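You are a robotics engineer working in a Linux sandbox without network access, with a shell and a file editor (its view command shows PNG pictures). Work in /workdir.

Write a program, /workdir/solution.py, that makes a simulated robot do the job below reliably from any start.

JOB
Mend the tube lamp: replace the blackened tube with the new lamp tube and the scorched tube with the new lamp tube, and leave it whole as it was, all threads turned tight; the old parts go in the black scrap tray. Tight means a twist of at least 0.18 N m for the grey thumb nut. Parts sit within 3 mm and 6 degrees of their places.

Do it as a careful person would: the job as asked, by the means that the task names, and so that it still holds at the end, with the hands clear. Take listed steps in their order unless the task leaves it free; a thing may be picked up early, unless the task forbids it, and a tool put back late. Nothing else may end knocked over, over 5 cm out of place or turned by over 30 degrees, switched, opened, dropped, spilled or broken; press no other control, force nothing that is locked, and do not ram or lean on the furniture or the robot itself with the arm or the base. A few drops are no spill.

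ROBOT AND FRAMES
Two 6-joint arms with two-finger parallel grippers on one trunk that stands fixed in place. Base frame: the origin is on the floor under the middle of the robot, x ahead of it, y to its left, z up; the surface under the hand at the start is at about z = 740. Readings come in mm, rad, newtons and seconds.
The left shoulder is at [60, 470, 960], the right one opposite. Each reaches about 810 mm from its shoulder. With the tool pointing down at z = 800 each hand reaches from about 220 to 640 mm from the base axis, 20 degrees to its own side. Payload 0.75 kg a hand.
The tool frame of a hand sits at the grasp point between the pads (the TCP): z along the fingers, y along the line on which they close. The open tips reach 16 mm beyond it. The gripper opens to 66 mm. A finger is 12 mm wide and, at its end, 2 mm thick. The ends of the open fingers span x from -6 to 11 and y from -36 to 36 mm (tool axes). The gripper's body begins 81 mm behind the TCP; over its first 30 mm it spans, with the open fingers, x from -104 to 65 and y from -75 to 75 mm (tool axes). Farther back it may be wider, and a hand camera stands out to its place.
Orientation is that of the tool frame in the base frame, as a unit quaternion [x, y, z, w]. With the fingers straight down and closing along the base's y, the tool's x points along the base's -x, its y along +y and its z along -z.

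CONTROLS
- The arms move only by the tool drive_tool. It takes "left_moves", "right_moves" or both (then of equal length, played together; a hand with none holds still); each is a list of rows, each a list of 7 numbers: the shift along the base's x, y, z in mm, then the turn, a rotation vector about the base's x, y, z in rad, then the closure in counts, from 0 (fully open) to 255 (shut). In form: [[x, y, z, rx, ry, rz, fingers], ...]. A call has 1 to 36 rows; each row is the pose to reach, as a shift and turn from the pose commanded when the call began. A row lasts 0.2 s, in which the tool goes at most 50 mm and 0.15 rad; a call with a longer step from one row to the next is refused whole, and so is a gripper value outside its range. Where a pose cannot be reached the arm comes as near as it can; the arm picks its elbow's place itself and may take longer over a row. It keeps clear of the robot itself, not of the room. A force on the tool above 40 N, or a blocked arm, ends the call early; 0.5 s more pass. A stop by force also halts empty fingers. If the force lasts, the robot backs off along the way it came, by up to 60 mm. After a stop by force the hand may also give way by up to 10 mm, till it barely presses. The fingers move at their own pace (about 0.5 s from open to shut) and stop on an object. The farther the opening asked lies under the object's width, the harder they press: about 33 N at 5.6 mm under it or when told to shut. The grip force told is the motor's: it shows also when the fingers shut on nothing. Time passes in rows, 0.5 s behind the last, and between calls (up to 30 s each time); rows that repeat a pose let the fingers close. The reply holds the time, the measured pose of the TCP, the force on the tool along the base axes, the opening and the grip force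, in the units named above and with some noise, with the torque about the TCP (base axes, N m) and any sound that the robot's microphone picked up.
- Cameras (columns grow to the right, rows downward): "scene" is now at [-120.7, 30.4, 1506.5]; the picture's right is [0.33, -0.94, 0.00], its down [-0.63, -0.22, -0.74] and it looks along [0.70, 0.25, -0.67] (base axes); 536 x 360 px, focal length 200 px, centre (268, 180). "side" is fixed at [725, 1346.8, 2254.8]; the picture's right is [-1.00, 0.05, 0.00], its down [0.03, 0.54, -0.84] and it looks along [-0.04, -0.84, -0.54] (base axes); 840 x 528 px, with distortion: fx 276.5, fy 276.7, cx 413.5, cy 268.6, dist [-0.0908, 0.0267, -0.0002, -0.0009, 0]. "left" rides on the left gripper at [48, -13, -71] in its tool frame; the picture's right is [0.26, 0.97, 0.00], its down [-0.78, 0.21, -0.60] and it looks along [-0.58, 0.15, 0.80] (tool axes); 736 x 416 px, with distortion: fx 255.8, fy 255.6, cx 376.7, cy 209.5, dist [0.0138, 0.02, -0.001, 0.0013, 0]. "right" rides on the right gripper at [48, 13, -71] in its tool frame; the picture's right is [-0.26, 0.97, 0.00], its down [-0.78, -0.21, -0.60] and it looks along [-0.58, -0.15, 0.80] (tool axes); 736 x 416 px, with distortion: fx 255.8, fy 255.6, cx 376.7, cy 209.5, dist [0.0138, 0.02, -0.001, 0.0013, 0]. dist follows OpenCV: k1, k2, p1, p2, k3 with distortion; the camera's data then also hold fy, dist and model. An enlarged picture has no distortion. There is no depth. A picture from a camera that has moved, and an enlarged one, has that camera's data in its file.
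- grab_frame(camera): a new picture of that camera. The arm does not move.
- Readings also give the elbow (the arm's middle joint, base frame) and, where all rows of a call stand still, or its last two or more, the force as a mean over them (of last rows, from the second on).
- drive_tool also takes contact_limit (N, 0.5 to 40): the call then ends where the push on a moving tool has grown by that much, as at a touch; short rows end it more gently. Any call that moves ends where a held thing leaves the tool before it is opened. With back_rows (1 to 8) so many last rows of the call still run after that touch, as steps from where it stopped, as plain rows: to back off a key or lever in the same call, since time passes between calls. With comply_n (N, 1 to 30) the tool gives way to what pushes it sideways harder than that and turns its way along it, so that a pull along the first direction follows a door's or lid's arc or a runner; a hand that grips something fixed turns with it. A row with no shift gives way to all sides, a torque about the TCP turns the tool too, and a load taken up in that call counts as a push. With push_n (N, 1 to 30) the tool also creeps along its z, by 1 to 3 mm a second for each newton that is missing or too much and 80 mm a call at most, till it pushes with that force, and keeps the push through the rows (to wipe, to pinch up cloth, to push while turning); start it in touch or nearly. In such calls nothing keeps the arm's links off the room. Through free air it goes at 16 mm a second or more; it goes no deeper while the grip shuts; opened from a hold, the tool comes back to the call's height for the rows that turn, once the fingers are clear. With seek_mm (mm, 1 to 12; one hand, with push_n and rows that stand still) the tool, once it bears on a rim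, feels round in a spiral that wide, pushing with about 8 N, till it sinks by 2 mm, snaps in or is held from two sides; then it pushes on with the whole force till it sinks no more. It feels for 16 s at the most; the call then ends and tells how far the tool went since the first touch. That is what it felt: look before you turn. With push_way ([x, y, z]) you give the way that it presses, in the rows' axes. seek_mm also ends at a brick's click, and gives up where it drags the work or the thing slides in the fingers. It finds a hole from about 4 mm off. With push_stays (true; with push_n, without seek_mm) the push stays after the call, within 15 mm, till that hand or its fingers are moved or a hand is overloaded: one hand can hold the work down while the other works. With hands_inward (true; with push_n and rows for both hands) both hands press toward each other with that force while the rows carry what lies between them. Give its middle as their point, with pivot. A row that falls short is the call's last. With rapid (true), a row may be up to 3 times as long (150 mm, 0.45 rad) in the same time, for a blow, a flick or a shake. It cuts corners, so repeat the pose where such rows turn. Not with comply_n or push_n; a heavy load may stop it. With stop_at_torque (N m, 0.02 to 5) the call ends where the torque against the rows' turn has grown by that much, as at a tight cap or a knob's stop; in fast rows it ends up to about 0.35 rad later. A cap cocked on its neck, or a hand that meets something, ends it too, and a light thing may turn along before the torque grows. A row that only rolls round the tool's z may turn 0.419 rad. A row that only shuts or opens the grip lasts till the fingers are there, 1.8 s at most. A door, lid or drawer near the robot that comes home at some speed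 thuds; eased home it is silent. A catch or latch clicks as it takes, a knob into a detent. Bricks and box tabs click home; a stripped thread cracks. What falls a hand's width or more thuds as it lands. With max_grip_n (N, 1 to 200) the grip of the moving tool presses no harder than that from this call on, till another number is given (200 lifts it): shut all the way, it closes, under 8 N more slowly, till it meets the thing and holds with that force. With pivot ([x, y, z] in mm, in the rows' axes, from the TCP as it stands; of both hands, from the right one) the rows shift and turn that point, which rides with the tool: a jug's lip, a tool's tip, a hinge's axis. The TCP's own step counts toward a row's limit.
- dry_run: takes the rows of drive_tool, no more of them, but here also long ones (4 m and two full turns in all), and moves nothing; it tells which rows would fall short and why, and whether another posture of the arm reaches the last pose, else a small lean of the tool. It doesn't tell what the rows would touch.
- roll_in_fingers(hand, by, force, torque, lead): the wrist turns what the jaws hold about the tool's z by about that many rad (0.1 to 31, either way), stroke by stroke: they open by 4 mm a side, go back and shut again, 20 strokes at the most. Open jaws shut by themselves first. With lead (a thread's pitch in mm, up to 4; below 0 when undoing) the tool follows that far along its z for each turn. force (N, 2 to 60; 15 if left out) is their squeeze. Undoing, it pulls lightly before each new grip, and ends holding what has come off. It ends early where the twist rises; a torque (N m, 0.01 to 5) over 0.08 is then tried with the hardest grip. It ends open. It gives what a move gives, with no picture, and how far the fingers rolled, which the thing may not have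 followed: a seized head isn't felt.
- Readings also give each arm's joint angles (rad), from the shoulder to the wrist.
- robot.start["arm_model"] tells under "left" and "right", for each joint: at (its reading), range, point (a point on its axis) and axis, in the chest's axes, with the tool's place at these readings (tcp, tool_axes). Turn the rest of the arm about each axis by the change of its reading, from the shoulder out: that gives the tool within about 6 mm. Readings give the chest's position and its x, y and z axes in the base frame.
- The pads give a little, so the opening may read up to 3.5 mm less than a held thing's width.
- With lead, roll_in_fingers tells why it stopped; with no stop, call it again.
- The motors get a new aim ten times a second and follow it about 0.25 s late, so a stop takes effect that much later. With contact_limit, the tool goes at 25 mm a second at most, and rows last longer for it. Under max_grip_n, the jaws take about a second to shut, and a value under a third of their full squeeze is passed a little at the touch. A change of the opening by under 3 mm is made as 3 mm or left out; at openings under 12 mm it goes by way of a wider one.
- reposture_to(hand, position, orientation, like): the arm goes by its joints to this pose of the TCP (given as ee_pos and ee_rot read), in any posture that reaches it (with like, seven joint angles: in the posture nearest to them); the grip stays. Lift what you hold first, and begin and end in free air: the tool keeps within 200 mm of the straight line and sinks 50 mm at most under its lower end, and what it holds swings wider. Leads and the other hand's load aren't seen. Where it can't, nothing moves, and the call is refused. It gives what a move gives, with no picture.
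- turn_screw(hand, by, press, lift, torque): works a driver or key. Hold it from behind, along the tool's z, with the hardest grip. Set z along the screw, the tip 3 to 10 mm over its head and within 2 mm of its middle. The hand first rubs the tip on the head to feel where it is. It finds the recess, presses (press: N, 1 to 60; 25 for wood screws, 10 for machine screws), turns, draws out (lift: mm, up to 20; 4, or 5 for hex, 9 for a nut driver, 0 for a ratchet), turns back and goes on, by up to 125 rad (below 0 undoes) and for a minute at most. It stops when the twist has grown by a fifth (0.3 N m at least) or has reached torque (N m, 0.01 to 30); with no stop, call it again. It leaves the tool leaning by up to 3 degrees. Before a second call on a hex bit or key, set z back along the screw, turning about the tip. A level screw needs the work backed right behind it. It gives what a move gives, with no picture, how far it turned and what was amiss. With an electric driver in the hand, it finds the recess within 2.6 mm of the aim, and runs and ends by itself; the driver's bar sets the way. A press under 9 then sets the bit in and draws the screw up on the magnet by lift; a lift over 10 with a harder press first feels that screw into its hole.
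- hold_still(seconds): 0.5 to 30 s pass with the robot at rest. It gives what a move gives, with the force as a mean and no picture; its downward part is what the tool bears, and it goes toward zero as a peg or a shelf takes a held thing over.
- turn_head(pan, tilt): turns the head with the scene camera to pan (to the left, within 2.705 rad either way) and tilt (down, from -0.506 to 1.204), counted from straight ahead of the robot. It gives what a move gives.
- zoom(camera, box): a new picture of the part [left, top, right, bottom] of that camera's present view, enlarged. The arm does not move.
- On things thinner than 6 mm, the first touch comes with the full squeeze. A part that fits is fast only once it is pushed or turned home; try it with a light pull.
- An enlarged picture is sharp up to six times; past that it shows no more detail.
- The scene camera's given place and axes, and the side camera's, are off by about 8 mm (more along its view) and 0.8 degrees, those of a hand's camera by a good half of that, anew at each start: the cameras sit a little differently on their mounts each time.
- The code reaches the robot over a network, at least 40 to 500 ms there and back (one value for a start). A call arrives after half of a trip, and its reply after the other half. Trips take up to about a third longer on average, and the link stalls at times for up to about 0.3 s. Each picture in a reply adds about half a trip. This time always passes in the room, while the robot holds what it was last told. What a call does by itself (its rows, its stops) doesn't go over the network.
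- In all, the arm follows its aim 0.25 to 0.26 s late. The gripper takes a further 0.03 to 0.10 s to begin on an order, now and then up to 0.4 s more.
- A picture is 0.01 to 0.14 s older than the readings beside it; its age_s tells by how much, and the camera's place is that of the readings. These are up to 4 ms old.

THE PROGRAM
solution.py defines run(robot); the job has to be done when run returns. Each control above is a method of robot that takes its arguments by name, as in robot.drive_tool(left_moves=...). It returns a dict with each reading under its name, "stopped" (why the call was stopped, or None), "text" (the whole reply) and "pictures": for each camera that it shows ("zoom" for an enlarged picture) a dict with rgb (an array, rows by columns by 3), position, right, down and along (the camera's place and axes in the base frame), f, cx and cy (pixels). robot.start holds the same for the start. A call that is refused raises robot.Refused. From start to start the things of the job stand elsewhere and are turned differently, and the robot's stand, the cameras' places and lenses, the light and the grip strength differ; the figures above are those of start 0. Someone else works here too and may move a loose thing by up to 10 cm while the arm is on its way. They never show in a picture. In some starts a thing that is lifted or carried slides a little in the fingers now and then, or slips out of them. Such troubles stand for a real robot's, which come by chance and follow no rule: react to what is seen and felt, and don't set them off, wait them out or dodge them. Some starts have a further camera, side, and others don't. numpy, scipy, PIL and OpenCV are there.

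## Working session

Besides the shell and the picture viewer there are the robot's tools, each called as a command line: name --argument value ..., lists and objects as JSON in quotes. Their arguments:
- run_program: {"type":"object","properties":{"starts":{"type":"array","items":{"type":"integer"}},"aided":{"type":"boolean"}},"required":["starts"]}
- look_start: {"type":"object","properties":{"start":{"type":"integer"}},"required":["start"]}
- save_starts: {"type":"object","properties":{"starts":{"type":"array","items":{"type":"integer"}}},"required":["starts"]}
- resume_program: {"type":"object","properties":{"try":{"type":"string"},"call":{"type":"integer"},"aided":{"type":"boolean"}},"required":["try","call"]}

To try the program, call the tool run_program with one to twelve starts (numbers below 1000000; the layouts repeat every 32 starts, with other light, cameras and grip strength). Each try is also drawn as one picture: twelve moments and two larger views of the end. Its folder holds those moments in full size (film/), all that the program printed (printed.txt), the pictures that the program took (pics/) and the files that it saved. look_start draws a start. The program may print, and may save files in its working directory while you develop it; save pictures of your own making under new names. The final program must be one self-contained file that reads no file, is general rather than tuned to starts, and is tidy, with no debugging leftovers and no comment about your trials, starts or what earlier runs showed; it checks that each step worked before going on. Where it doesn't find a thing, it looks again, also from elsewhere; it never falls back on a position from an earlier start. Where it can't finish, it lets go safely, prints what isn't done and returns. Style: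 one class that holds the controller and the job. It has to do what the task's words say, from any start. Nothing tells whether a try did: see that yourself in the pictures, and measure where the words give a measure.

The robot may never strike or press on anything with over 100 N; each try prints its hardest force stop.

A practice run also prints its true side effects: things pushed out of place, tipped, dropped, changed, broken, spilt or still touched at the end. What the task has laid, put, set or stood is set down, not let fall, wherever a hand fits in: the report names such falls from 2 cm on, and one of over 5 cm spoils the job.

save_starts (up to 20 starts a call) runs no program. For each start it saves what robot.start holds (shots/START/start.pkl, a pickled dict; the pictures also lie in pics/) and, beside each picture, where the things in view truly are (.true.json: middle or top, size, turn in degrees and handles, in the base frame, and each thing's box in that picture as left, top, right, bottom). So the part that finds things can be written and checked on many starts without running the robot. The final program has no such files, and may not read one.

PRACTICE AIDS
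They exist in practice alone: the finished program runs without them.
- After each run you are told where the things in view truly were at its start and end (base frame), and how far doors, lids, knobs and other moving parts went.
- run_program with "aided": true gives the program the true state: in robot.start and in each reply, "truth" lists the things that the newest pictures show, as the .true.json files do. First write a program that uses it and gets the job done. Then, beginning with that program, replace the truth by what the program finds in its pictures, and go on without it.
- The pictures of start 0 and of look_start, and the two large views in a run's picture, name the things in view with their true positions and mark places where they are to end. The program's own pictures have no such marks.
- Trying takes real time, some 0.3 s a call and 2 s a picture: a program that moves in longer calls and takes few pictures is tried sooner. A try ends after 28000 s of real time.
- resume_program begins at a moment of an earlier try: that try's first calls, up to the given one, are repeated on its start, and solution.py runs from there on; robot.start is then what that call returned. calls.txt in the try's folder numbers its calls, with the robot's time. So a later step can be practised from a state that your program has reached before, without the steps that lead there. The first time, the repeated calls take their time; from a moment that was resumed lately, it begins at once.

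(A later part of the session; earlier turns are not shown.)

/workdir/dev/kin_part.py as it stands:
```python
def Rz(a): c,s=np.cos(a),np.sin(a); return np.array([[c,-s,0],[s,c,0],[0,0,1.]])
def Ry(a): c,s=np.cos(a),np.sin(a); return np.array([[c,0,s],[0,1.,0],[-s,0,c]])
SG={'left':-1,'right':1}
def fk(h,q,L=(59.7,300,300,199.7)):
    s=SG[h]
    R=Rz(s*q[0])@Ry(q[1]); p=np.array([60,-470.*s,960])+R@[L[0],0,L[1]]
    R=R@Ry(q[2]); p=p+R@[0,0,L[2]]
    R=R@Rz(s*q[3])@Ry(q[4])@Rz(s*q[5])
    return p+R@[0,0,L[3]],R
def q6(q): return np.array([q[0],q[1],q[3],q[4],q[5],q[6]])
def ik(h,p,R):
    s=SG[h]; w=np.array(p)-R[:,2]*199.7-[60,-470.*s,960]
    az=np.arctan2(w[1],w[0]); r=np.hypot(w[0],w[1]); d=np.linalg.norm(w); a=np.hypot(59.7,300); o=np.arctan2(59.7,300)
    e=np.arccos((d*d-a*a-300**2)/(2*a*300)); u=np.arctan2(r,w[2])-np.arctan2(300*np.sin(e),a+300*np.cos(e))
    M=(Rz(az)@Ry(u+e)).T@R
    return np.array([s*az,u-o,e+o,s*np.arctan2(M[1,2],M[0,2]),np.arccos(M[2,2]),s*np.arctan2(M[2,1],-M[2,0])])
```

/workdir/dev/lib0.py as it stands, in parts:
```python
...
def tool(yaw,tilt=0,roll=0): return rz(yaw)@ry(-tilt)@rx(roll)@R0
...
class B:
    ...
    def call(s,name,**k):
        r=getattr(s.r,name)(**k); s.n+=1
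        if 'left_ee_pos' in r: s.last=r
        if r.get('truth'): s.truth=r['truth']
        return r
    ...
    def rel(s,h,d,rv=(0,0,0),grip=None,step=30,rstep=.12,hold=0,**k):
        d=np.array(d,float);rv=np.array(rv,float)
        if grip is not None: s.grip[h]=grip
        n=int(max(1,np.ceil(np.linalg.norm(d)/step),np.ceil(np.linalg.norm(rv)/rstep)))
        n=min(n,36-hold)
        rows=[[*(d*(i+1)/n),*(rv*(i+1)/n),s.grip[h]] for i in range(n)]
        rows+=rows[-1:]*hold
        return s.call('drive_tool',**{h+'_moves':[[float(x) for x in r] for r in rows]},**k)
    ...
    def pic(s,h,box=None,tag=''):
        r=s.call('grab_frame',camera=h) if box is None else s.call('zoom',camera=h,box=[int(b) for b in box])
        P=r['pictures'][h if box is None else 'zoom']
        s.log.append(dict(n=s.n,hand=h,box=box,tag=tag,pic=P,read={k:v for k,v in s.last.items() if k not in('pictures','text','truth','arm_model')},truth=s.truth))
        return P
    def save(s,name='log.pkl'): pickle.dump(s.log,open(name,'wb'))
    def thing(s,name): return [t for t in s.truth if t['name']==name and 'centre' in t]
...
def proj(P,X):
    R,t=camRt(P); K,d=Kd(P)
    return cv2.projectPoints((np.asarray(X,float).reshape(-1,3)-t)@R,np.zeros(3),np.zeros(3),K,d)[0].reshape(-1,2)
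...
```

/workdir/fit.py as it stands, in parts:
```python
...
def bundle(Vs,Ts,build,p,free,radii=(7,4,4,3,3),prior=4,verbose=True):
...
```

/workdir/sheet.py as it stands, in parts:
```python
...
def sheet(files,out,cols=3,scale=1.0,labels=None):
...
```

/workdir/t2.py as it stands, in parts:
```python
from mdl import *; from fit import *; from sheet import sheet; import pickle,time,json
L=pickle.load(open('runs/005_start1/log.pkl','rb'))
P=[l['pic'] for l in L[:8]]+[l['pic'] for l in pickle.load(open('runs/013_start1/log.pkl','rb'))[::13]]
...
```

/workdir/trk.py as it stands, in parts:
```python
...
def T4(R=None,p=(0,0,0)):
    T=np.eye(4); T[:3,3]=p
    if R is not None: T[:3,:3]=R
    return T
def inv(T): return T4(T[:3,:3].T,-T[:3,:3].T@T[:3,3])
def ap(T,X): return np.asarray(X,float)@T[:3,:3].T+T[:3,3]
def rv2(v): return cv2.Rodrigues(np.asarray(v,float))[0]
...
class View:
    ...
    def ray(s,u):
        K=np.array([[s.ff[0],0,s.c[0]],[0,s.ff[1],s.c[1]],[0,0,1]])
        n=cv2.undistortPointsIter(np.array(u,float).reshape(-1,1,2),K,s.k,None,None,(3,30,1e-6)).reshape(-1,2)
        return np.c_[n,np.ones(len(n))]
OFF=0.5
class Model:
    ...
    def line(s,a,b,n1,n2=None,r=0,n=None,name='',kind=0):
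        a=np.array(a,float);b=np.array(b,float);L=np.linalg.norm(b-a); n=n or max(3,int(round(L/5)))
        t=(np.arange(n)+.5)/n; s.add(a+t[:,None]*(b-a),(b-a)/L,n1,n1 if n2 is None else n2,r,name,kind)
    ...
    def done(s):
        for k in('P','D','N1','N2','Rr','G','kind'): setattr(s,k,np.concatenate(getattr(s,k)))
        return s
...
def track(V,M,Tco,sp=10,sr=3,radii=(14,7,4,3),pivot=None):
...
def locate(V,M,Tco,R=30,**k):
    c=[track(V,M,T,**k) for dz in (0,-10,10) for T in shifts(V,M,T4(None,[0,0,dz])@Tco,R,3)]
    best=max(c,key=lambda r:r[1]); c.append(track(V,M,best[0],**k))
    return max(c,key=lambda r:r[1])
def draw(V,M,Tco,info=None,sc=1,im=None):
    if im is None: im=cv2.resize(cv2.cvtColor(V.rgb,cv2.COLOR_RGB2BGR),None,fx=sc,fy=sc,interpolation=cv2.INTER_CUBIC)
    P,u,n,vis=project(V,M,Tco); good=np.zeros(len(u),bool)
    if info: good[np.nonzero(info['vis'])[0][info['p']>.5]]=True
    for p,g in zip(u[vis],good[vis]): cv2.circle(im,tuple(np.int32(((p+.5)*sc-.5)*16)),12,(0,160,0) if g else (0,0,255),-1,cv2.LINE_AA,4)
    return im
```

View /workdir/v/a.png

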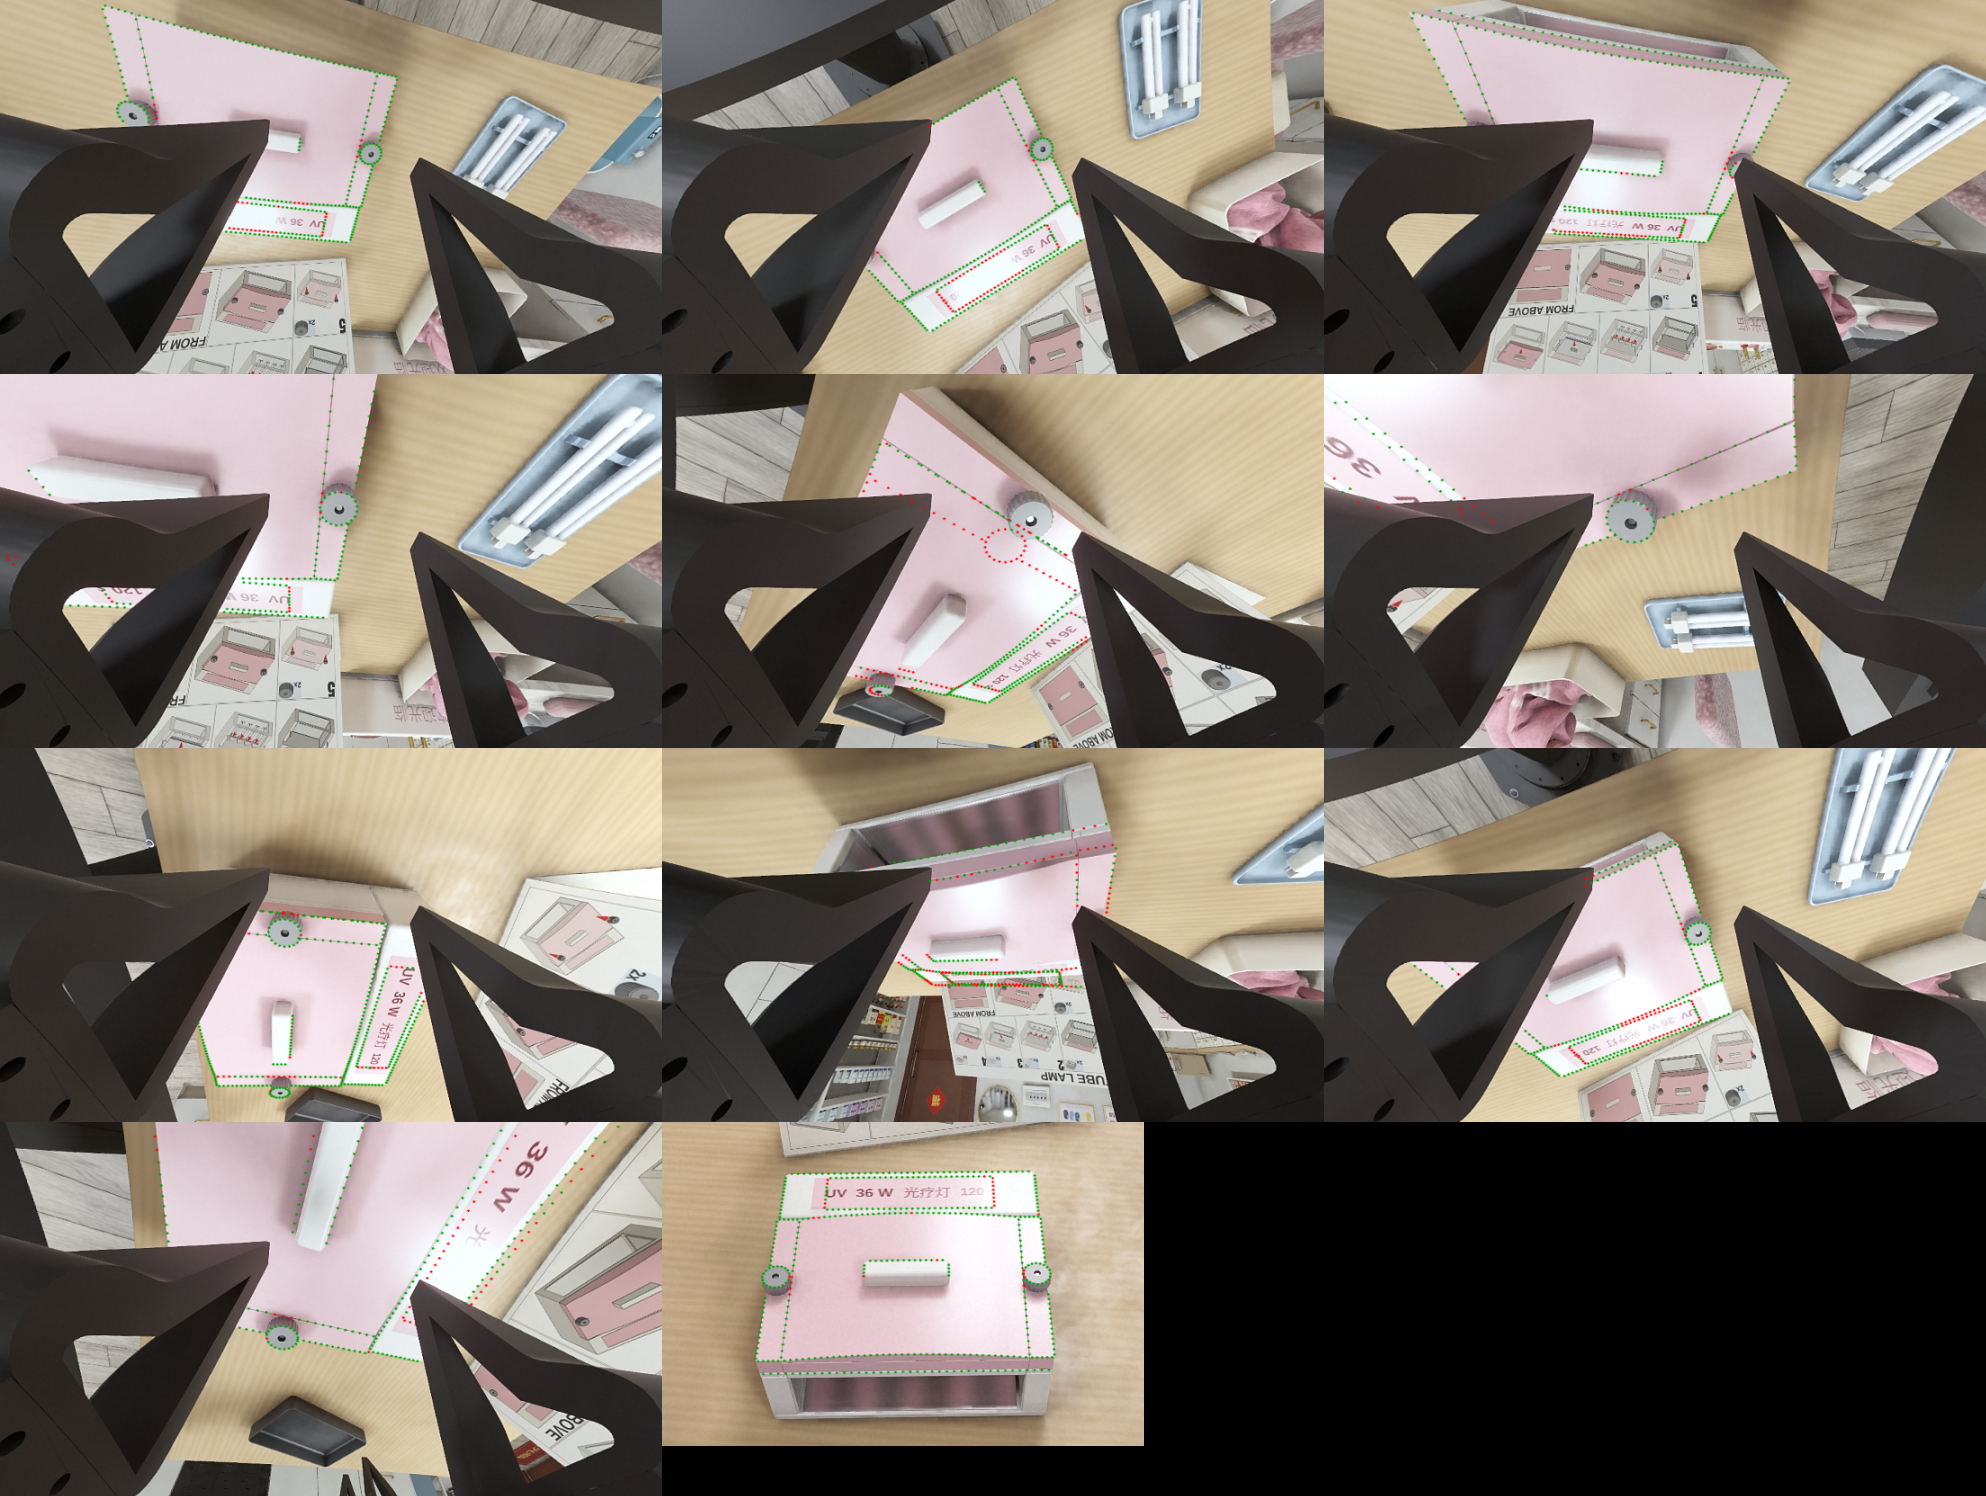

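```bash
cd /workdir; cat > t3.py <<'E'
from trk import *; from sheet import sheet; import pickle
L=pickle.load(open('runs/005_start1/log.pkl','rb'))
ims=[]
for l in (L[11],L[13],L[15]):
    im=cv2.cvtColor(l['pic']['rgb'],cv2.COLOR_RGB2BGR); im=np.uint8(255*(im/255.)**.5)
    im=cv2.resize(im[100:,100:700],None,fx=1.6,fy=1.6,interpolation=cv2.INTER_CUBIC)
    for x in range(100,700,50): cv2.putText(im,str(x),(int((x-100)*1.6),10),0,.35,(0,0,255)); cv2.line(im,(int((x-100)*1.6),0),(int((x-100)*1.6),18),(0,0,255))
    for y in range(150,416,50): cv2.putText(im,str(y),(0,int((y-100)*1.6)),0,.35,(0,0,255)); cv2.line(im,(0,int((y-100)*1.6)),(18,int((y-100)*1.6)),(0,0,255))
    ims.append(im); print(l['read']['left_gripper_width'])
im=cv2.imread('shots/1/pics/000_scene.png')[85:175,300:400]; ims.append(cv2.resize(np.uint8(255*(im/255.)**.6),None,fx=5.5,fy=5.5,interpolation=cv2.INTER_CUBIC))
sheet(ims,'v/a.png',2,1)
E
python3 t3.py
```

```text
66.0
33.0
0.0
```

View /workdir/v/a.png

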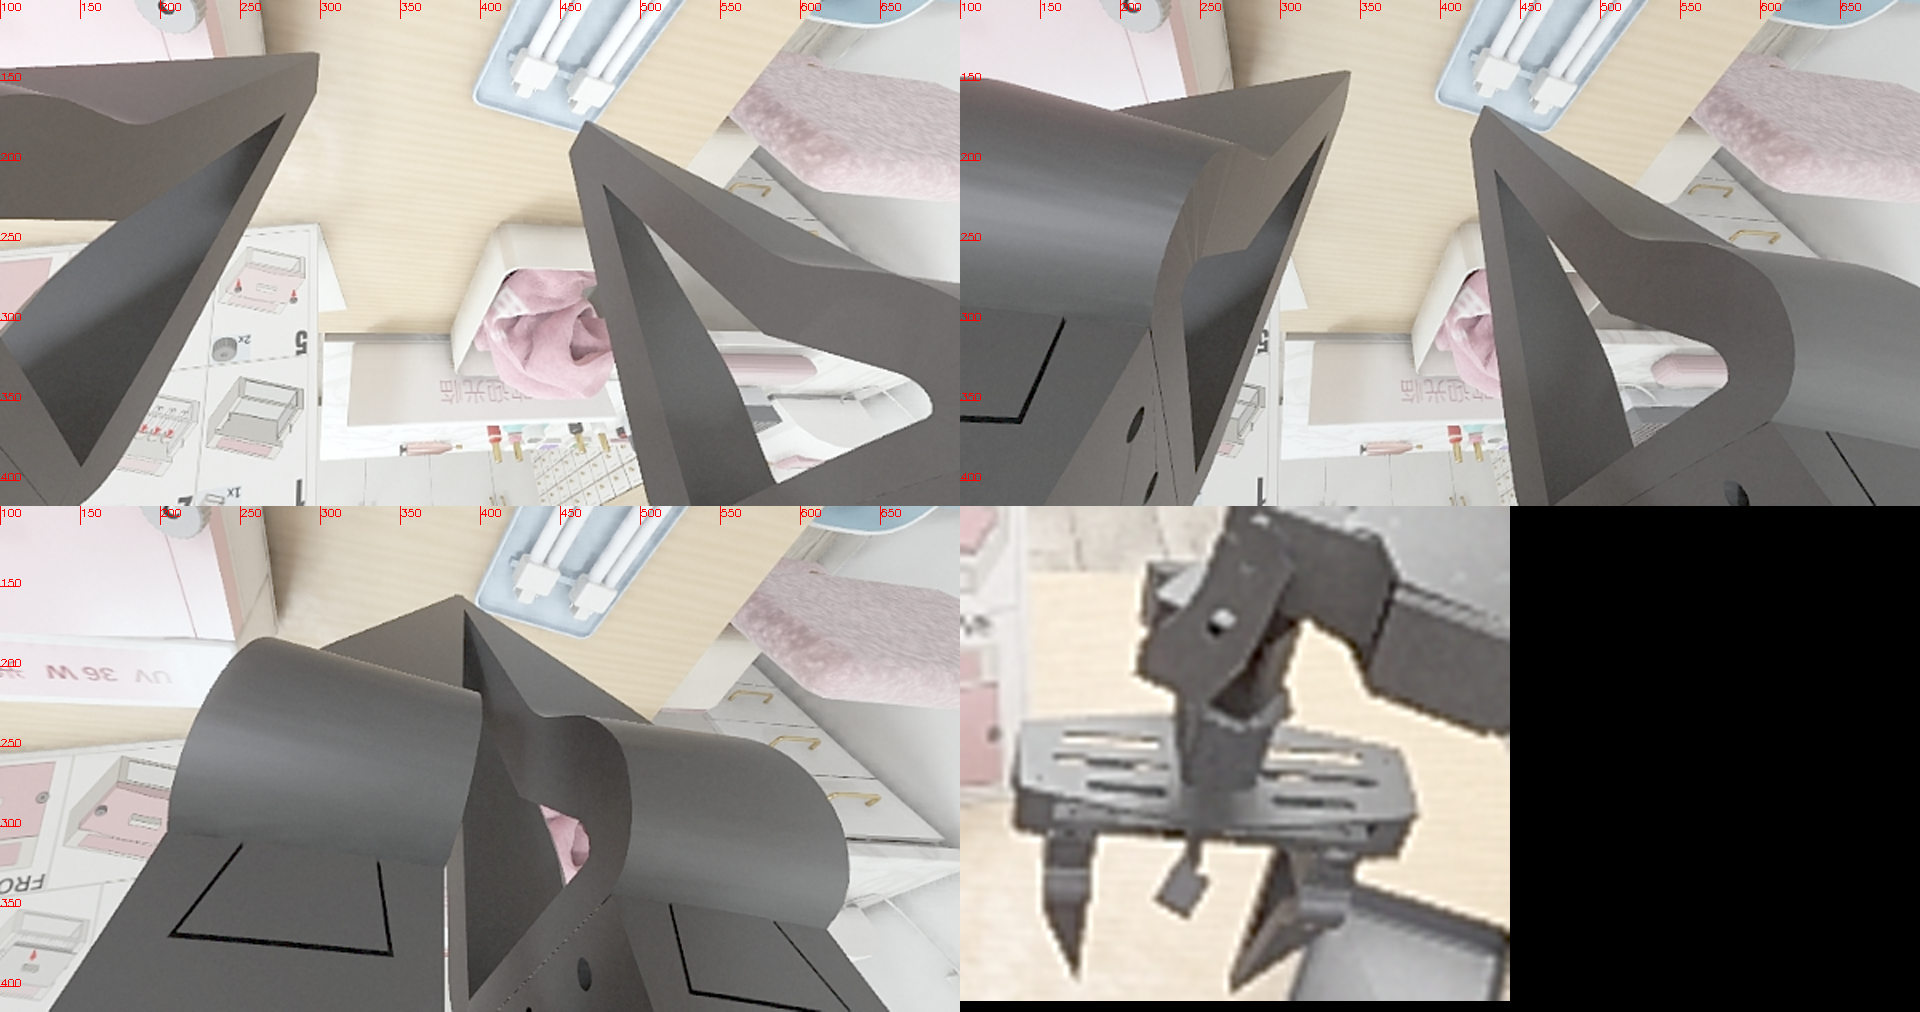

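```bash
cd /workdir; cat >> mdl.py <<'E'
FP=dict(x0=-6,x1=6,t=2,xa=-32,xo=20,yo=17,ya=0,xi=-6)
def fingers(p,w):
    M=Model(); g=type('g',(),p)
    for s in(-1,1):
        a=np.array([g.x0,s*w/2,16]); b=np.array([g.xa,s*(w/2+g.ya),-34]); M.line(a+(b-a)*.06,b,Z,n=30,kind=2,name='far')
        c=np.array([g.x1,s*(w/2+g.t),16]); d=np.array([g.xo,s*(w/2+g.yo),-14]); M.line(c+(d-c)*.05,c+(d-c)*.8,Z,n=24,kind=2,name='outer')
        M.line([g.x0+1.5,s*w/2,16],[g.x1-1.5,s*w/2,16],Z,n=8,kind=2,name='tip')
    return M.done()
E
cat > t3.py <<'E'
from mdl import *; from fit import *; from sheet import sheet; import pickle,functools
def nominal(r,h,V):
    T=T4(Rot.from_quat(r[h+'_ee_rot']).as_matrix(),r[h+'_ee_pos']); return inv(V.T)@T
def mkV(P):
    V=View(P); V.block[:]=0; return V
L=pickle.load(open('runs/005_start1/log.pkl','rb'))
Vs=[];Ts=[];Bs=[]
for l in L[11:14]:
    V=mkV(l['pic']);Vs.append(V);Ts.append(nominal(l['read'],'left',V));Bs.append(functools.partial(fingers,w=l['read']['left_gripper_width']))
print(np.round(inv(Ts[0]),4))
# hand-picked line directions to start
def solve(V,T,u,fix):
    Ti=inv(T); r=Ti[:3,:3]@V.ray([u])[0]; o=Ti[:3,3]; k,v=fix; return o+r*(v-o[k])/r[k]
print(solve(Vs[0],Ts[0],(298,160),(1,-33)),solve(Vs[0],Ts[0],(299,136),(1,-33)),solve(Vs[0],Ts[0],(175,390),(1,-33)))
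print(solve(Vs[0],Ts[0],(456,197),(1,33)),solve(Vs[0],Ts[0],(466,176),(1,33)),solve(Vs[0],Ts[0],(505,410),(1,33)))
for z in(-4,-14,-24): print(solve(Vs[0],Ts[0],(100,143),(2,z)),solve(Vs[0],Ts[0],(630,264),(2,z)))
E
python3 t3.py
```

```text
[[ 2.54900e-01 -7.76300e-01 -5.76500e-01  4.81970e+01]
 [ 9.67000e-01  2.05500e-01  1.50900e-01 -1.25322e+01]
 [ 1.30000e-03 -5.95900e-01  8.03100e-01 -7.11947e+01]
 [ 0.00000e+00  0.00000e+00  0.00000e+00  1.00000e+00]]
[ -8.17514384 -33.          30.9615351 ] [  3.69978345 -33.          28.89687057] [-11.71094804 -33.         -53.12906809]
[ 0.73003768 33.         14.42585666] [10.05318641 33.         15.43064495] [-12.75361155  33.         -51.06380913]
[  2.20441271 -76.64320204  -4.        ] [-0.67882793 98.24872483 -4.        ]
[  9.04909435 -67.10212116 -14.        ] [  6.59494144  81.76215505 -14.        ]
[ 15.893776   -57.56104029 -24.        ] [ 13.86871082  65.27558527 -24.        ]
```

```bash
cd /workdir; cat >> t3.py <<'E'
from scipy.optimize import least_squares
obs=[(66,-1,'o',(100,143)),(66,-1,'o',(290,135)),(66,1,'o',(470,179)),(66,1,'o',(630,264)),(33,-1,'o',(195,169)),(33,-1,'o',(340,145)),(33,1,'o',(432,169)),(33,1,'o',(560,250)),(0,-1,'o',(300,188)),(0,1,'o',(505,232)),
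(66,-1,'f',(296,164)),(66,-1,'f',(175,390)),(66,1,'f',(456,200)),(66,1,'f',(505,410)),(33,-1,'f',(340,166)),(33,-1,'f',(247,410)),(33,1,'f',(419,190)),(33,1,'f',(449,410)),
(66,-1,'t',(299,136)),(66,-1,'t',(298,160)),(66,1,'t',(466,176)),(66,1,'t',(456,197)),(33,-1,'t',(344,147)),(33,1,'t',(419,188))]
keys=['x0','x1','t','xa','xo','yo']
def res(v):
    g=dict(FP); g.update(zip(keys,v[6:])); g=type('g',(),g); T=Ts[0]@T4(rv2(v[3:6]),v[:3]); e=[]
    for w,s,k,u in obs:
        a,b={'o':([g.x1,s*(w/2+g.t),16],[g.xo,s*(w/2+g.yo),-14]),'f':([g.x0,s*w/2,16],[g.xa,s*w/2,-34]),'t':([-6,s*w/2,16],[6,s*w/2,16])}[k]
        n=np.cross(ap(T,a),ap(T,b)); e.append(n@Vs[0].ray([u])[0]/np.linalg.norm(n[:2])*256)
    return np.r_[e,v[:3]/4,v[3:6]/.01]
r=least_squares(res,np.r_[np.zeros(6),[-6,6,2,-11,12,17]]); print(np.round(r.x,3),np.round(r.fun,1))
FP.update(zip(keys,r.x[6:]))
Ts=[T@T4(rv2(r.x[3:6]),r.x[:3]) for T in Ts]
for s in range(32):
    d=pickle.load(open(f'shots/{s}/start.pkl','rb'))
    for h in('left','right'):
        V=mkV(d['pictures'][h]); b=functools.partial(fingers,w=d[h+'_gripper_width']); T0=nominal(d,h,V)
        T,n,i=locate(V,b(FP),T0,R=25,sp=4,sr=1,pivot=np.zeros(3)); E=inv(T0)@T
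        print(s,h,n,np.round(inv(T)[:3,3]-inv(T0)[:3,3],1),np.round(np.degrees(cv2.Rodrigues(E[:3,:3])[0].ravel()),2),np.round(np.sqrt((i['e']**2*i['p']).sum()/i['p'].sum()),2)) if s<8 else 0
        Vs.append(V);Ts.append(T);Bs.append(b)
p,Ts=bundle(Vs,Ts,Bs,FP,['x1','t','xa','xo','yo'],radii=(4,3))
sheet([draw(V,b(p),T,track(V,b(p),T)[2]) for V,b,T in list(zip(Vs,Bs,Ts))[:6]],'v/a.png',3,.8)
E
python3 t3.py | tail -22
```

```text
[ 15.893776   -57.56104029 -24.        ] [ 13.86871082  65.27558527 -24.        ]
[ 1.0000e-02  1.2620e+00  3.4830e+00 -4.1000e-02 -1.0000e-03 -1.1000e-02
 -2.1420e+00  7.6160e+00  2.2890e+00 -7.7480e+00  1.4590e+01  1.3526e+01] [ -0.6  -0.2   0.2   1.5  -0.8   0.5  -0.6   3.   -2.1  -7.6  -0.4  -7.4
  -0.    5.7   0.6  15.1  -0.9 -10.8  -0.6   0.1  -0.9   0.1   0.4   0.6
   0.    0.3   0.9  -4.1  -0.1  -1.1]
0 left 112 [-0.3  3.   1.6] [-1.83  2.29 -1.19] 0.64
0 right 122 [ 2.5 -3.3 -5.1] [1.75 2.   1.01] 0.49
1 left 121 [ 2.8  2.9 -4.2] [-2.19  2.1  -1.06] 0.54
1 right 111 [ 3.8 -3.7 -3.7] [1.78 2.49 1.22] 0.48
2 left 106 [-2.4  6.2  9.6] [-2.26  2.75 -2.13] 0.68
2 right 124 [ 6.9 -3.  -7.4] [2.3  1.61 1.57] 0.42
3 left 118 [2.6 2.5 2.5] [-2.21  2.74 -1.38] 0.57
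3 right 114 [ 1.7 -3.3 -3.9] [1.77 1.35 1.35] 0.5
4 left 124 [ 4.6  2.7 -6.1] [-2.48  1.88 -1.41] 0.46
4 right 123 [ 4.6 -3.1 -2.8] [1.92 1.95 1.16] 0.5
5 left 122 [ 4.   3.8 -0.6] [-2.03  2.4  -0.84] 0.56
5 right 110 [-0.8 -8.6  2.9] [0.23 1.74 0.36] 0.66
6 left 99 [-5.2  6.1  4.1] [1.27 1.58 0.51] 0.6
6 right 119 [ 2.8 -2.2  2.3] [2.45 2.61 1.55] 0.58
7 left 111 [1.  6.9 2.1] [-1.33  2.96 -0.74] 0.64
7 right 117 [ 3.1 -2.9  1.2] [1.33 1.14 0.98] 0.5
rms 0.25144240960601516 n 6582.814552203947 x1=7.1(0.2) t=3.6(0.6) xa=-9.7(1.1) xo=15.4(0.7) yo=11.1(0.6)
```

View /workdir/v/a.png

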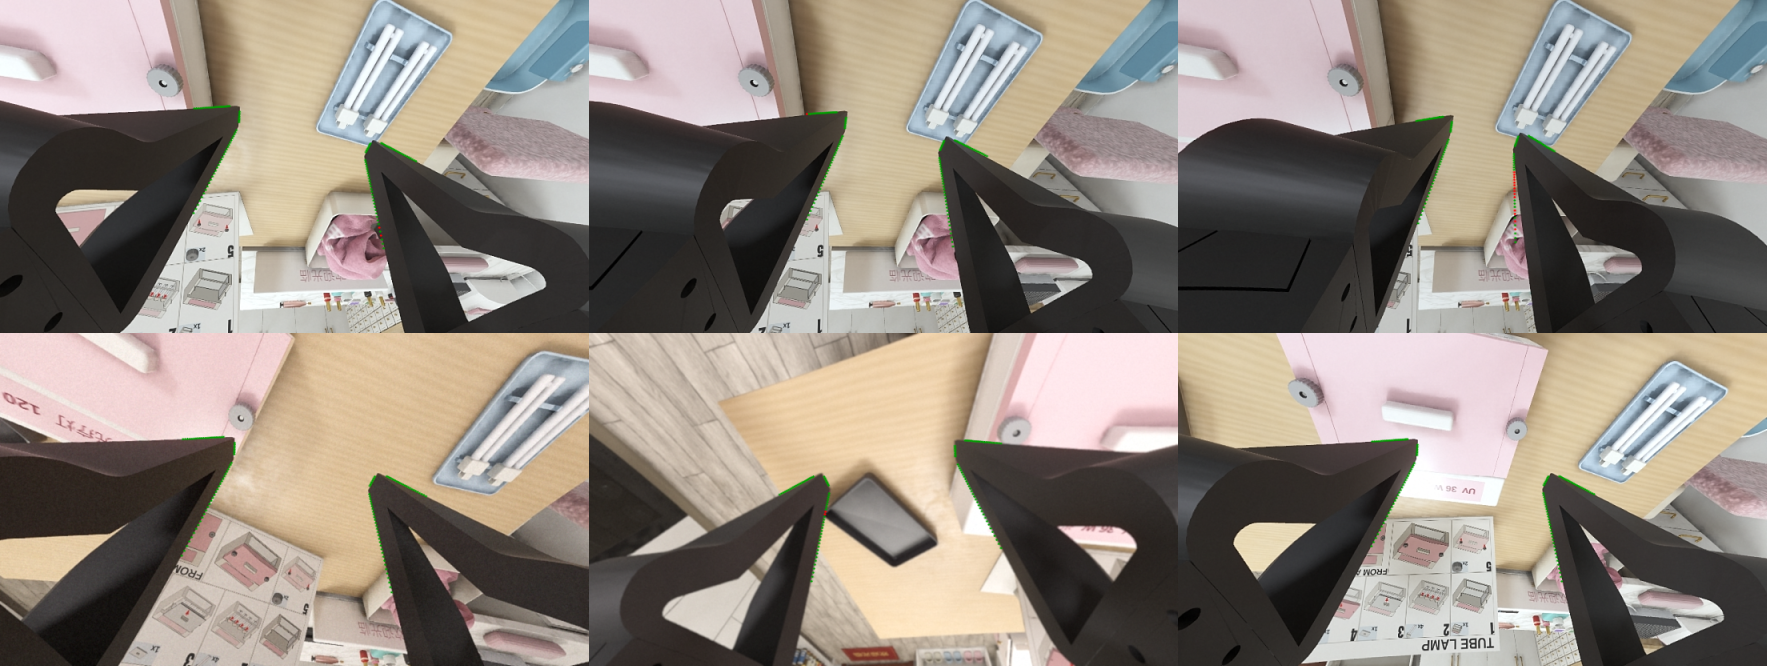

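```bash
cd /workdir; python3 - <<'E'
s=open('mdl.py').read()
s=s[:s.index('FP=dict')]+'''FP=dict(x0=-6,x1=6,t=2,xa=-11,xo=15,yo=13,ya=3,y0=0,yt=0,zt=16,zt2=16)
def flines(g,w,s):
    h=w/2
    return dict(f=([g['x0'],s*(h+g['y0']),16],[g['xa'],s*(h+g['ya']),-34]),o=([g['x1'],s*(h+g['t']),16],[g['xo'],s*(h+g['yo']),-14]),t=([-4,s*(h+g['yt']),g['zt']],[5,s*(h+g['yt']),g['zt2']]))
def fingers(p,w):
    M=Model()
    for s in(-1,1):
        for k,(a,b) in flines(p,w,s).items():
            a=np.array(a,float);b=np.array(b,float); lo,hi,n={'f':(.08,1.2,30),'o':(.06,1.1,24),'t':(.1,.9,8)}[k]
            M.line(a+(b-a)*lo,a+(b-a)*hi,Z,n=n,kind=2,name=k)
    return M.done()
'''
open('mdl.py','w').write(s)
s=open('t3.py').read()
s=s[:s.index("keys=['x0'")]+'''keys=['x0','x1','t','xa','xo','yo','ya','y0','yt']
F0=dict(FP)
def res(v):
    g=dict(FP); g.update(zip(keys,v[6:])); T=Ts[0]@T4(rv2(v[3:6]),v[:3]); e=[]
    for w,s,k,u in obs:
        a,b=flines(g,w,s)[k]
        n=np.cross(ap(T,a),ap(T,b)); e.append(n@Vs[0].ray([u])[0]/np.linalg.norm(n[:2])*256)
    return np.r_[e,v[:3]/4,v[3:6]/.01,(v[6:]-[F0[k] for k in keys])/10]
r=least_squares(res,np.r_[np.zeros(6),[FP[k] for k in keys]]); print(np.round(r.x,3),np.round(r.fun,1))
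FP.update(zip(keys,r.x[6:]))
D=[]; N=[Ts[0]]; X0=[r.x[:6]]
def collect(V,w,T,j):
    M=fingers(FP,w); T,n,i=track(V,M,T,radii=(6,4),sp=4,sr=2,pivot=np.zeros(3)); ok=i['p']>.6
    u=i['u']+i['n']*(i['d']-(i['u']*i['n']).sum(1))[:,None]
    D.append((j,w,M.G[i['vis']][ok],V.ray(u[ok]))); return T
for V,l in zip(Vs,L[11:14]):
    for k in range(4): collect(V,l['read']['left_gripper_width'],Ts[0]@T4(rv2(r.x[3:6]),r.x[:3]),0)
for s in range(2,32):
    d=pickle.load(open(f'shots/{s}/start.pkl','rb'))
    for h in('left','right'):
        V=mkV(d['pictures'][h]); w=d[h+'_gripper_width']; T0=nominal(d,h,V)
        T,n,i=locate(V,fingers(FP,w),T0,R=25,sp=4,sr=1,pivot=np.zeros(3))
        if n>105: E=inv(T0)@collect(V,w,T,len(N)); N.append(T0); X0.append(np.r_[E[:3,3],cv2.Rodrigues(E[:3,:3])[0].ravel()])
keys+=['zt','zt2']; nk=len(keys)
def res2(v):
    g=dict(FP); g.update(zip(keys,v[:nk])); x=v[nk:].reshape(-1,6); e=[]
    for j,w,G,ray in D:
        T=N[j]@T4(rv2(x[j,3:]),x[j,:3]); ns=[]
        for s in(-1,1):
            for a,b in flines(g,w,s).values(): n=np.cross(ap(T,a),ap(T,b)); ns.append(n/np.linalg.norm(n[:2]))
        e.append((np.array(ns)[G]*ray).sum(1)*256/1.5)
    return np.r_[np.concatenate(e),(x/[3,3,3,.008,.008,.008]).ravel(),(v[:nk]-[F0[k] for k in keys])/10]
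r=least_squares(res2,np.r_[[FP[k] for k in keys],np.ravel(X0)],loss='soft_l1',x_scale='jac',max_nfev=12)
print(len(N),dict(zip(keys,np.round(r.x[:nk],2).tolist())),'rms',np.median(abs(r.fun))*1.5*1.48)
x=r.x[nk:].reshape(-1,6); c=np.array([inv(N[j]@T4(rv2(x[j,3:]),x[j,:3]))[:3,3]-inv(N[j])[:3,3] for j in range(len(N))])
print('cam shift mean',c.mean(0),'sd',c.std(0),'rot',np.degrees(x[:,3:].mean(0)),np.degrees(x[:,3:].std(0)),c[0])
print([np.round(np.mean([inv(n)[:3,3] for n in N if inv(n)[1,3]*s>0],0),2) for s in(-1,1)])
'''
open('t3.py','w').write(s)
E
python3 t3.py | tail -9
```

```text
[ 15.893776   -57.56104029 -24.        ] [ 13.86871082  65.27558527 -24.        ]
[-6.5500e-01  2.8010e+00  5.8240e+00  5.0000e-03  0.0000e+00  2.0000e-02
 -2.1480e+00  7.7800e+00  1.6360e+00 -1.9075e+01  1.3704e+01  1.5920e+01
  5.7620e+00  7.0900e-01  9.5600e-01] [ 0.9 -0.9 -0.4 -0.5  1.2  0.6 -0.3  4.3 -1.2 -1.9 -0.6 -2.  -0.6 -1.
  0.6  1.4  0.5 -0.1 -1.2  0.4 -0.9  0.8  0.1 -0.8 -0.2  0.7  1.5  0.5
  0.   2.   0.4  0.2 -0.  -0.8 -0.1  0.3  0.3  0.1  0.1]
61 {'x0': -0.06, 'x1': 9.58, 't': 1.99, 'xa': -17.99, 'xo': 15.74, 'yo': 14.7, 'ya': 4.89, 'y0': -0.06, 'yt': 0.04, 'zt': 15.9, 'zt2': 15.99} rms 0.11419051931192996
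cam shift mean [-0.05092683 -0.00850574  0.19318053] sd [3.67033999 3.11771042 4.84474191] rot [-0.00421442 -0.00089603  0.08354844] [0.24476217 0.21364076 0.27408395] [ 0.19142992 -2.04671118 -4.44991837]
[array([ 48.4 , -12.74, -71.24]), array([ 48.83,  12.84, -70.47])]
```

```bash
cd /workdir
sed -i "s/^FP=dict.*/FP=dict(x0=0,x1=9.6,t=2,xa=-18,xo=15.75,yo=14.7,ya=4.9,y0=0,yt=0,zt=15.95,zt2=15.95)/; s/t=(\[-4,s\*(h+g\['yt'\]),g\['zt'\]\],\[5,/t=([.5,s*(h+g['yt']),g['zt']],[9,/" mdl.py
cat > dev/e7.py <<'E'
def ok(h,p,R):
    with np.errstate(invalid='ignore'): q=ik(h,p,R)
    return np.isfinite(q).all() and q[2]>.45 and q[1]<1.15 and .35<q[4]<2.1 and abs(q[5])<2.9 and abs(q[3])<1.2
def run(robot):
    b=B(robot); rng=np.random.default_rng(1)
    hood=b.thing('lamp hood')[0]; c=np.array(hood['centre']); 
    tubes=np.mean([t['centre'] for t in b.thing('lamp tube')],0)
    scrap=np.array(b.thing('black scrap tray')[0]['centre'])
    home={'left':(300,500,1050),'right':(300,-500,1050)}
    def to(h,p,R): b.call('reposture_to',hand=h,position=[float(x) for x in p],orientation=[float(x) for x in Rot.from_matrix(R).as_quat()])
    def views(h,c,n,dmin,dmax,zmin,tag,zoom=0):
        out=[]
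        for k in range(5000):
            R=tool(rng.uniform(-130,130),rng.uniform(-28,20),rng.uniform(-10,10)); d=rng.uniform(dmin,dmax)
            p=c-R@(np.array([48,13*SG[h],-71])+d*np.array([-.36,-.13*SG[h],.92]))+np.r_[rng.normal(size=2)*15,0]
            if p[2]>zmin and p[0]>200 and ok(h,p,R): out.append((ik(h,p,R)[5],p,R))
            if len(out)==n: break
        out.sort(key=lambda o:o[0])
        for i,(_,p,R) in enumerate(out):
            to(h,p,R); b.rel(h,[0,0,0]); P=b.pic(h,tag=tag)
            if zoom and i%zoom==0:
                u=proj(P,c)[0]; u=np.clip(u,[150,85],[586,330]); b.pic(h,[u[0]-150,u[1]-85,u[0]+150,u[1]+85],tag=tag)
    try:
        for h in home: to(h,home[h],tool(0))
        views('left',c,16,160,300,930,'lamp')
        views('left',tubes,6,150,260,830,'tubes',1)
        to('left',home['left'],tool(0))
        views('right',c,12,170,330,930,'lamp')
        views('right',scrap,3,200,300,900,'scrap')
    finally: b.save()
E
cat dev/lib0.py dev/kin_part.py dev/e7.py > solution.py
```

```text
(no output)
```

run_program --starts '[1,13,10]' --aided true

```text
start 1: the program ran to its end; ended at 135 s after 120 calls; force stops 0; side effects: none; picture: runs/014_start1/film.png
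truly, at the start (base frame, mm): tube lamp middle [412.0, 66.0, 799.0], turned -87.0 degrees; lamp hood middle [379.0, 65.0, 851.0], turned -87.0 degrees; lamp tube middle [381.0, 483.0, 762.0], turned -99.0 degrees; lamp tube middle [372.0, 426.0, 762.0], turned -99.0 degrees; grey thumb nut middle [374.0, 187.0, 855.0], turned -87.0 degrees; grey thumb nut middle [385.0, -57.0, 855.0], turned -87.0 degrees; black scrap tray top [518.0, -381.0, 744.0], turned -114.0 degrees; black scrap tray middle [518.0, -381.0, 755.0], turned -114.0 degrees; blue tube tray middle [380.0, 454.0, 752.0], turned -99.0 degrees
truly, at the end (base frame, mm): tube lamp middle [412.0, 66.0, 799.0], turned -87.0 degrees; lamp hood middle [379.0, 65.0, 851.0], turned -87.0 degrees; lamp tube middle [381.0, 483.0, 762.0], turned -99.0 degrees; lamp tube middle [372.0, 426.0, 762.0], turned -99.0 degrees; grey thumb nut middle [374.0, 187.0, 855.0], turned -87.0 degrees; grey thumb nut middle [385.0, -57.0, 855.0], turned -87.0 degrees; black scrap tray top [518.0, -381.0, 744.0], turned -114.0 degrees; black scrap tray middle [518.0, -381.0, 755.0], turned -114.0 degrees; blue tube tray middle [380.0, 454.0, 752.0], turned -99.0 degrees

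start 13: the program ran to its end; ended at 122 s after 120 calls; force stops 0; side effects: none; picture: runs/014_start13/film.png
truly, at the start (base frame, mm): tube lamp middle [420.0, 31.0, 799.0], turned -79.0 degrees; lamp hood middle [388.0, 25.0, 851.0], turned -79.0 degrees; lamp tube middle [443.0, 428.0, 762.0], turned -98.0 degrees; lamp tube middle [435.0, 370.0, 762.0], turned -98.0 degrees; grey thumb nut middle [365.0, 145.0, 855.0], turned -79.0 degrees; grey thumb nut middle [410.0, -95.0, 855.0], turned -79.0 degrees; black scrap tray top [437.0, -354.0, 744.0], turned -72.0 degrees; blue tube tray middle [442.0, 399.0, 752.0], turned -98.0 degrees; black scrap tray middle [437.0, -354.0, 755.0], turned -72.0 degrees
truly, at the end (base frame, mm): tube lamp middle [420.0, 31.0, 799.0], turned -79.0 degrees; lamp hood middle [388.0, 25.0, 851.0], turned -79.0 degrees; lamp tube middle [443.0, 428.0, 762.0], turned -98.0 degrees; lamp tube middle [435.0, 370.0, 762.0], turned -98.0 degrees; grey thumb nut middle [365.0, 145.0, 855.0], turned -79.0 degrees; grey thumb nut middle [410.0, -95.0, 855.0], turned -79.0 degrees; black scrap tray top [437.0, -354.0, 744.0], turned -72.0 degrees; black scrap tray middle [437.0, -354.0, 755.0], turned -72.0 degrees; tube lamp leaflet middle [722.0, -116.0, 873.0], turned -95.0 degrees; blue tube tray middle [442.0, 399.0, 752.0], turned -98.0 degrees
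truly, parts that move: pink mailer left inner wall turns from 90 (shut) to 0 (open) degrees: 0 at the start, 0 to 0 on the way, 0 at the end

start 10: the program ran to its end; ended at 143 s after 120 calls; force stops 0; side effects: none; picture: runs/014_start10/film.png
truly, at the start (base frame, mm): tube lamp middle [442.0, 81.0, 799.0], turned -94.0 degrees; lamp hood middle [409.0, 84.0, 851.0], turned -94.0 degrees; lamp tube middle [384.0, 483.0, 762.0], turned -95.0 degrees; lamp tube middle [378.0, 425.0, 762.0], turned -95.0 degrees; grey thumb nut middle [419.0, 206.0, 855.0], turned -94.0 degrees; grey thumb nut middle [400.0, -38.0, 855.0], turned -94.0 degrees; black scrap tray top [446.0, -346.0, 744.0], turned -121.0 degrees; blue tube tray middle [385.0, 454.0, 752.0], turned -95.0 degrees; tube lamp leaflet middle [760.0, 78.0, 873.0], turned -78.0 degrees; black scrap tray middle [446.0, -346.0, 755.0], turned -121.0 degrees
truly, at the end (base frame, mm): tube lamp middle [442.0, 81.0, 799.0], turned -94.0 degrees; lamp hood middle [409.0, 84.0, 851.0], turned -94.0 degrees; lamp tube middle [384.0, 483.0, 762.0], turned -95.0 degrees; lamp tube middle [378.0, 425.0, 762.0], turned -95.0 degrees; grey thumb nut middle [419.0, 206.0, 855.0], turned -94.0 degrees; grey thumb nut middle [400.0, -38.0, 855.0], turned -94.0 degrees; black scrap tray top [446.0, -346.0, 744.0], turned -121.0 degrees; black scrap tray middle [446.0, -346.0, 755.0], turned -121.0 degrees; blue tube tray middle [385.0, 454.0, 752.0], turned -95.0 degrees; tube lamp leaflet middle [760.0, 78.0, 873.0], turned -78.0 degrees
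truly, parts that move: pink mailer left inner wall turns from 90 (shut) to 0 (open) degrees: 0 at the start, 0 to 0 on the way, 0 at the end
```

```bash
cd /workdir; ls runs | tail -4; ls -la --time-style=full-iso runs/01[4-6]*/log.pkl
```

```text
013_start1
014_start1
014_start10
014_start13
-rw-r--r-- 1 agent agent 39623976 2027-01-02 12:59:08.578334756 +0000 runs/014_start1/log.pkl
-rw-r--r-- 1 agent agent 39625948 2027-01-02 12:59:14.178334961 +0000 runs/014_start10/log.pkl
-rw-r--r-- 1 agent agent 39629913 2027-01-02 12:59:07.926334732 +0000 runs/014_start13/log.pkl
```

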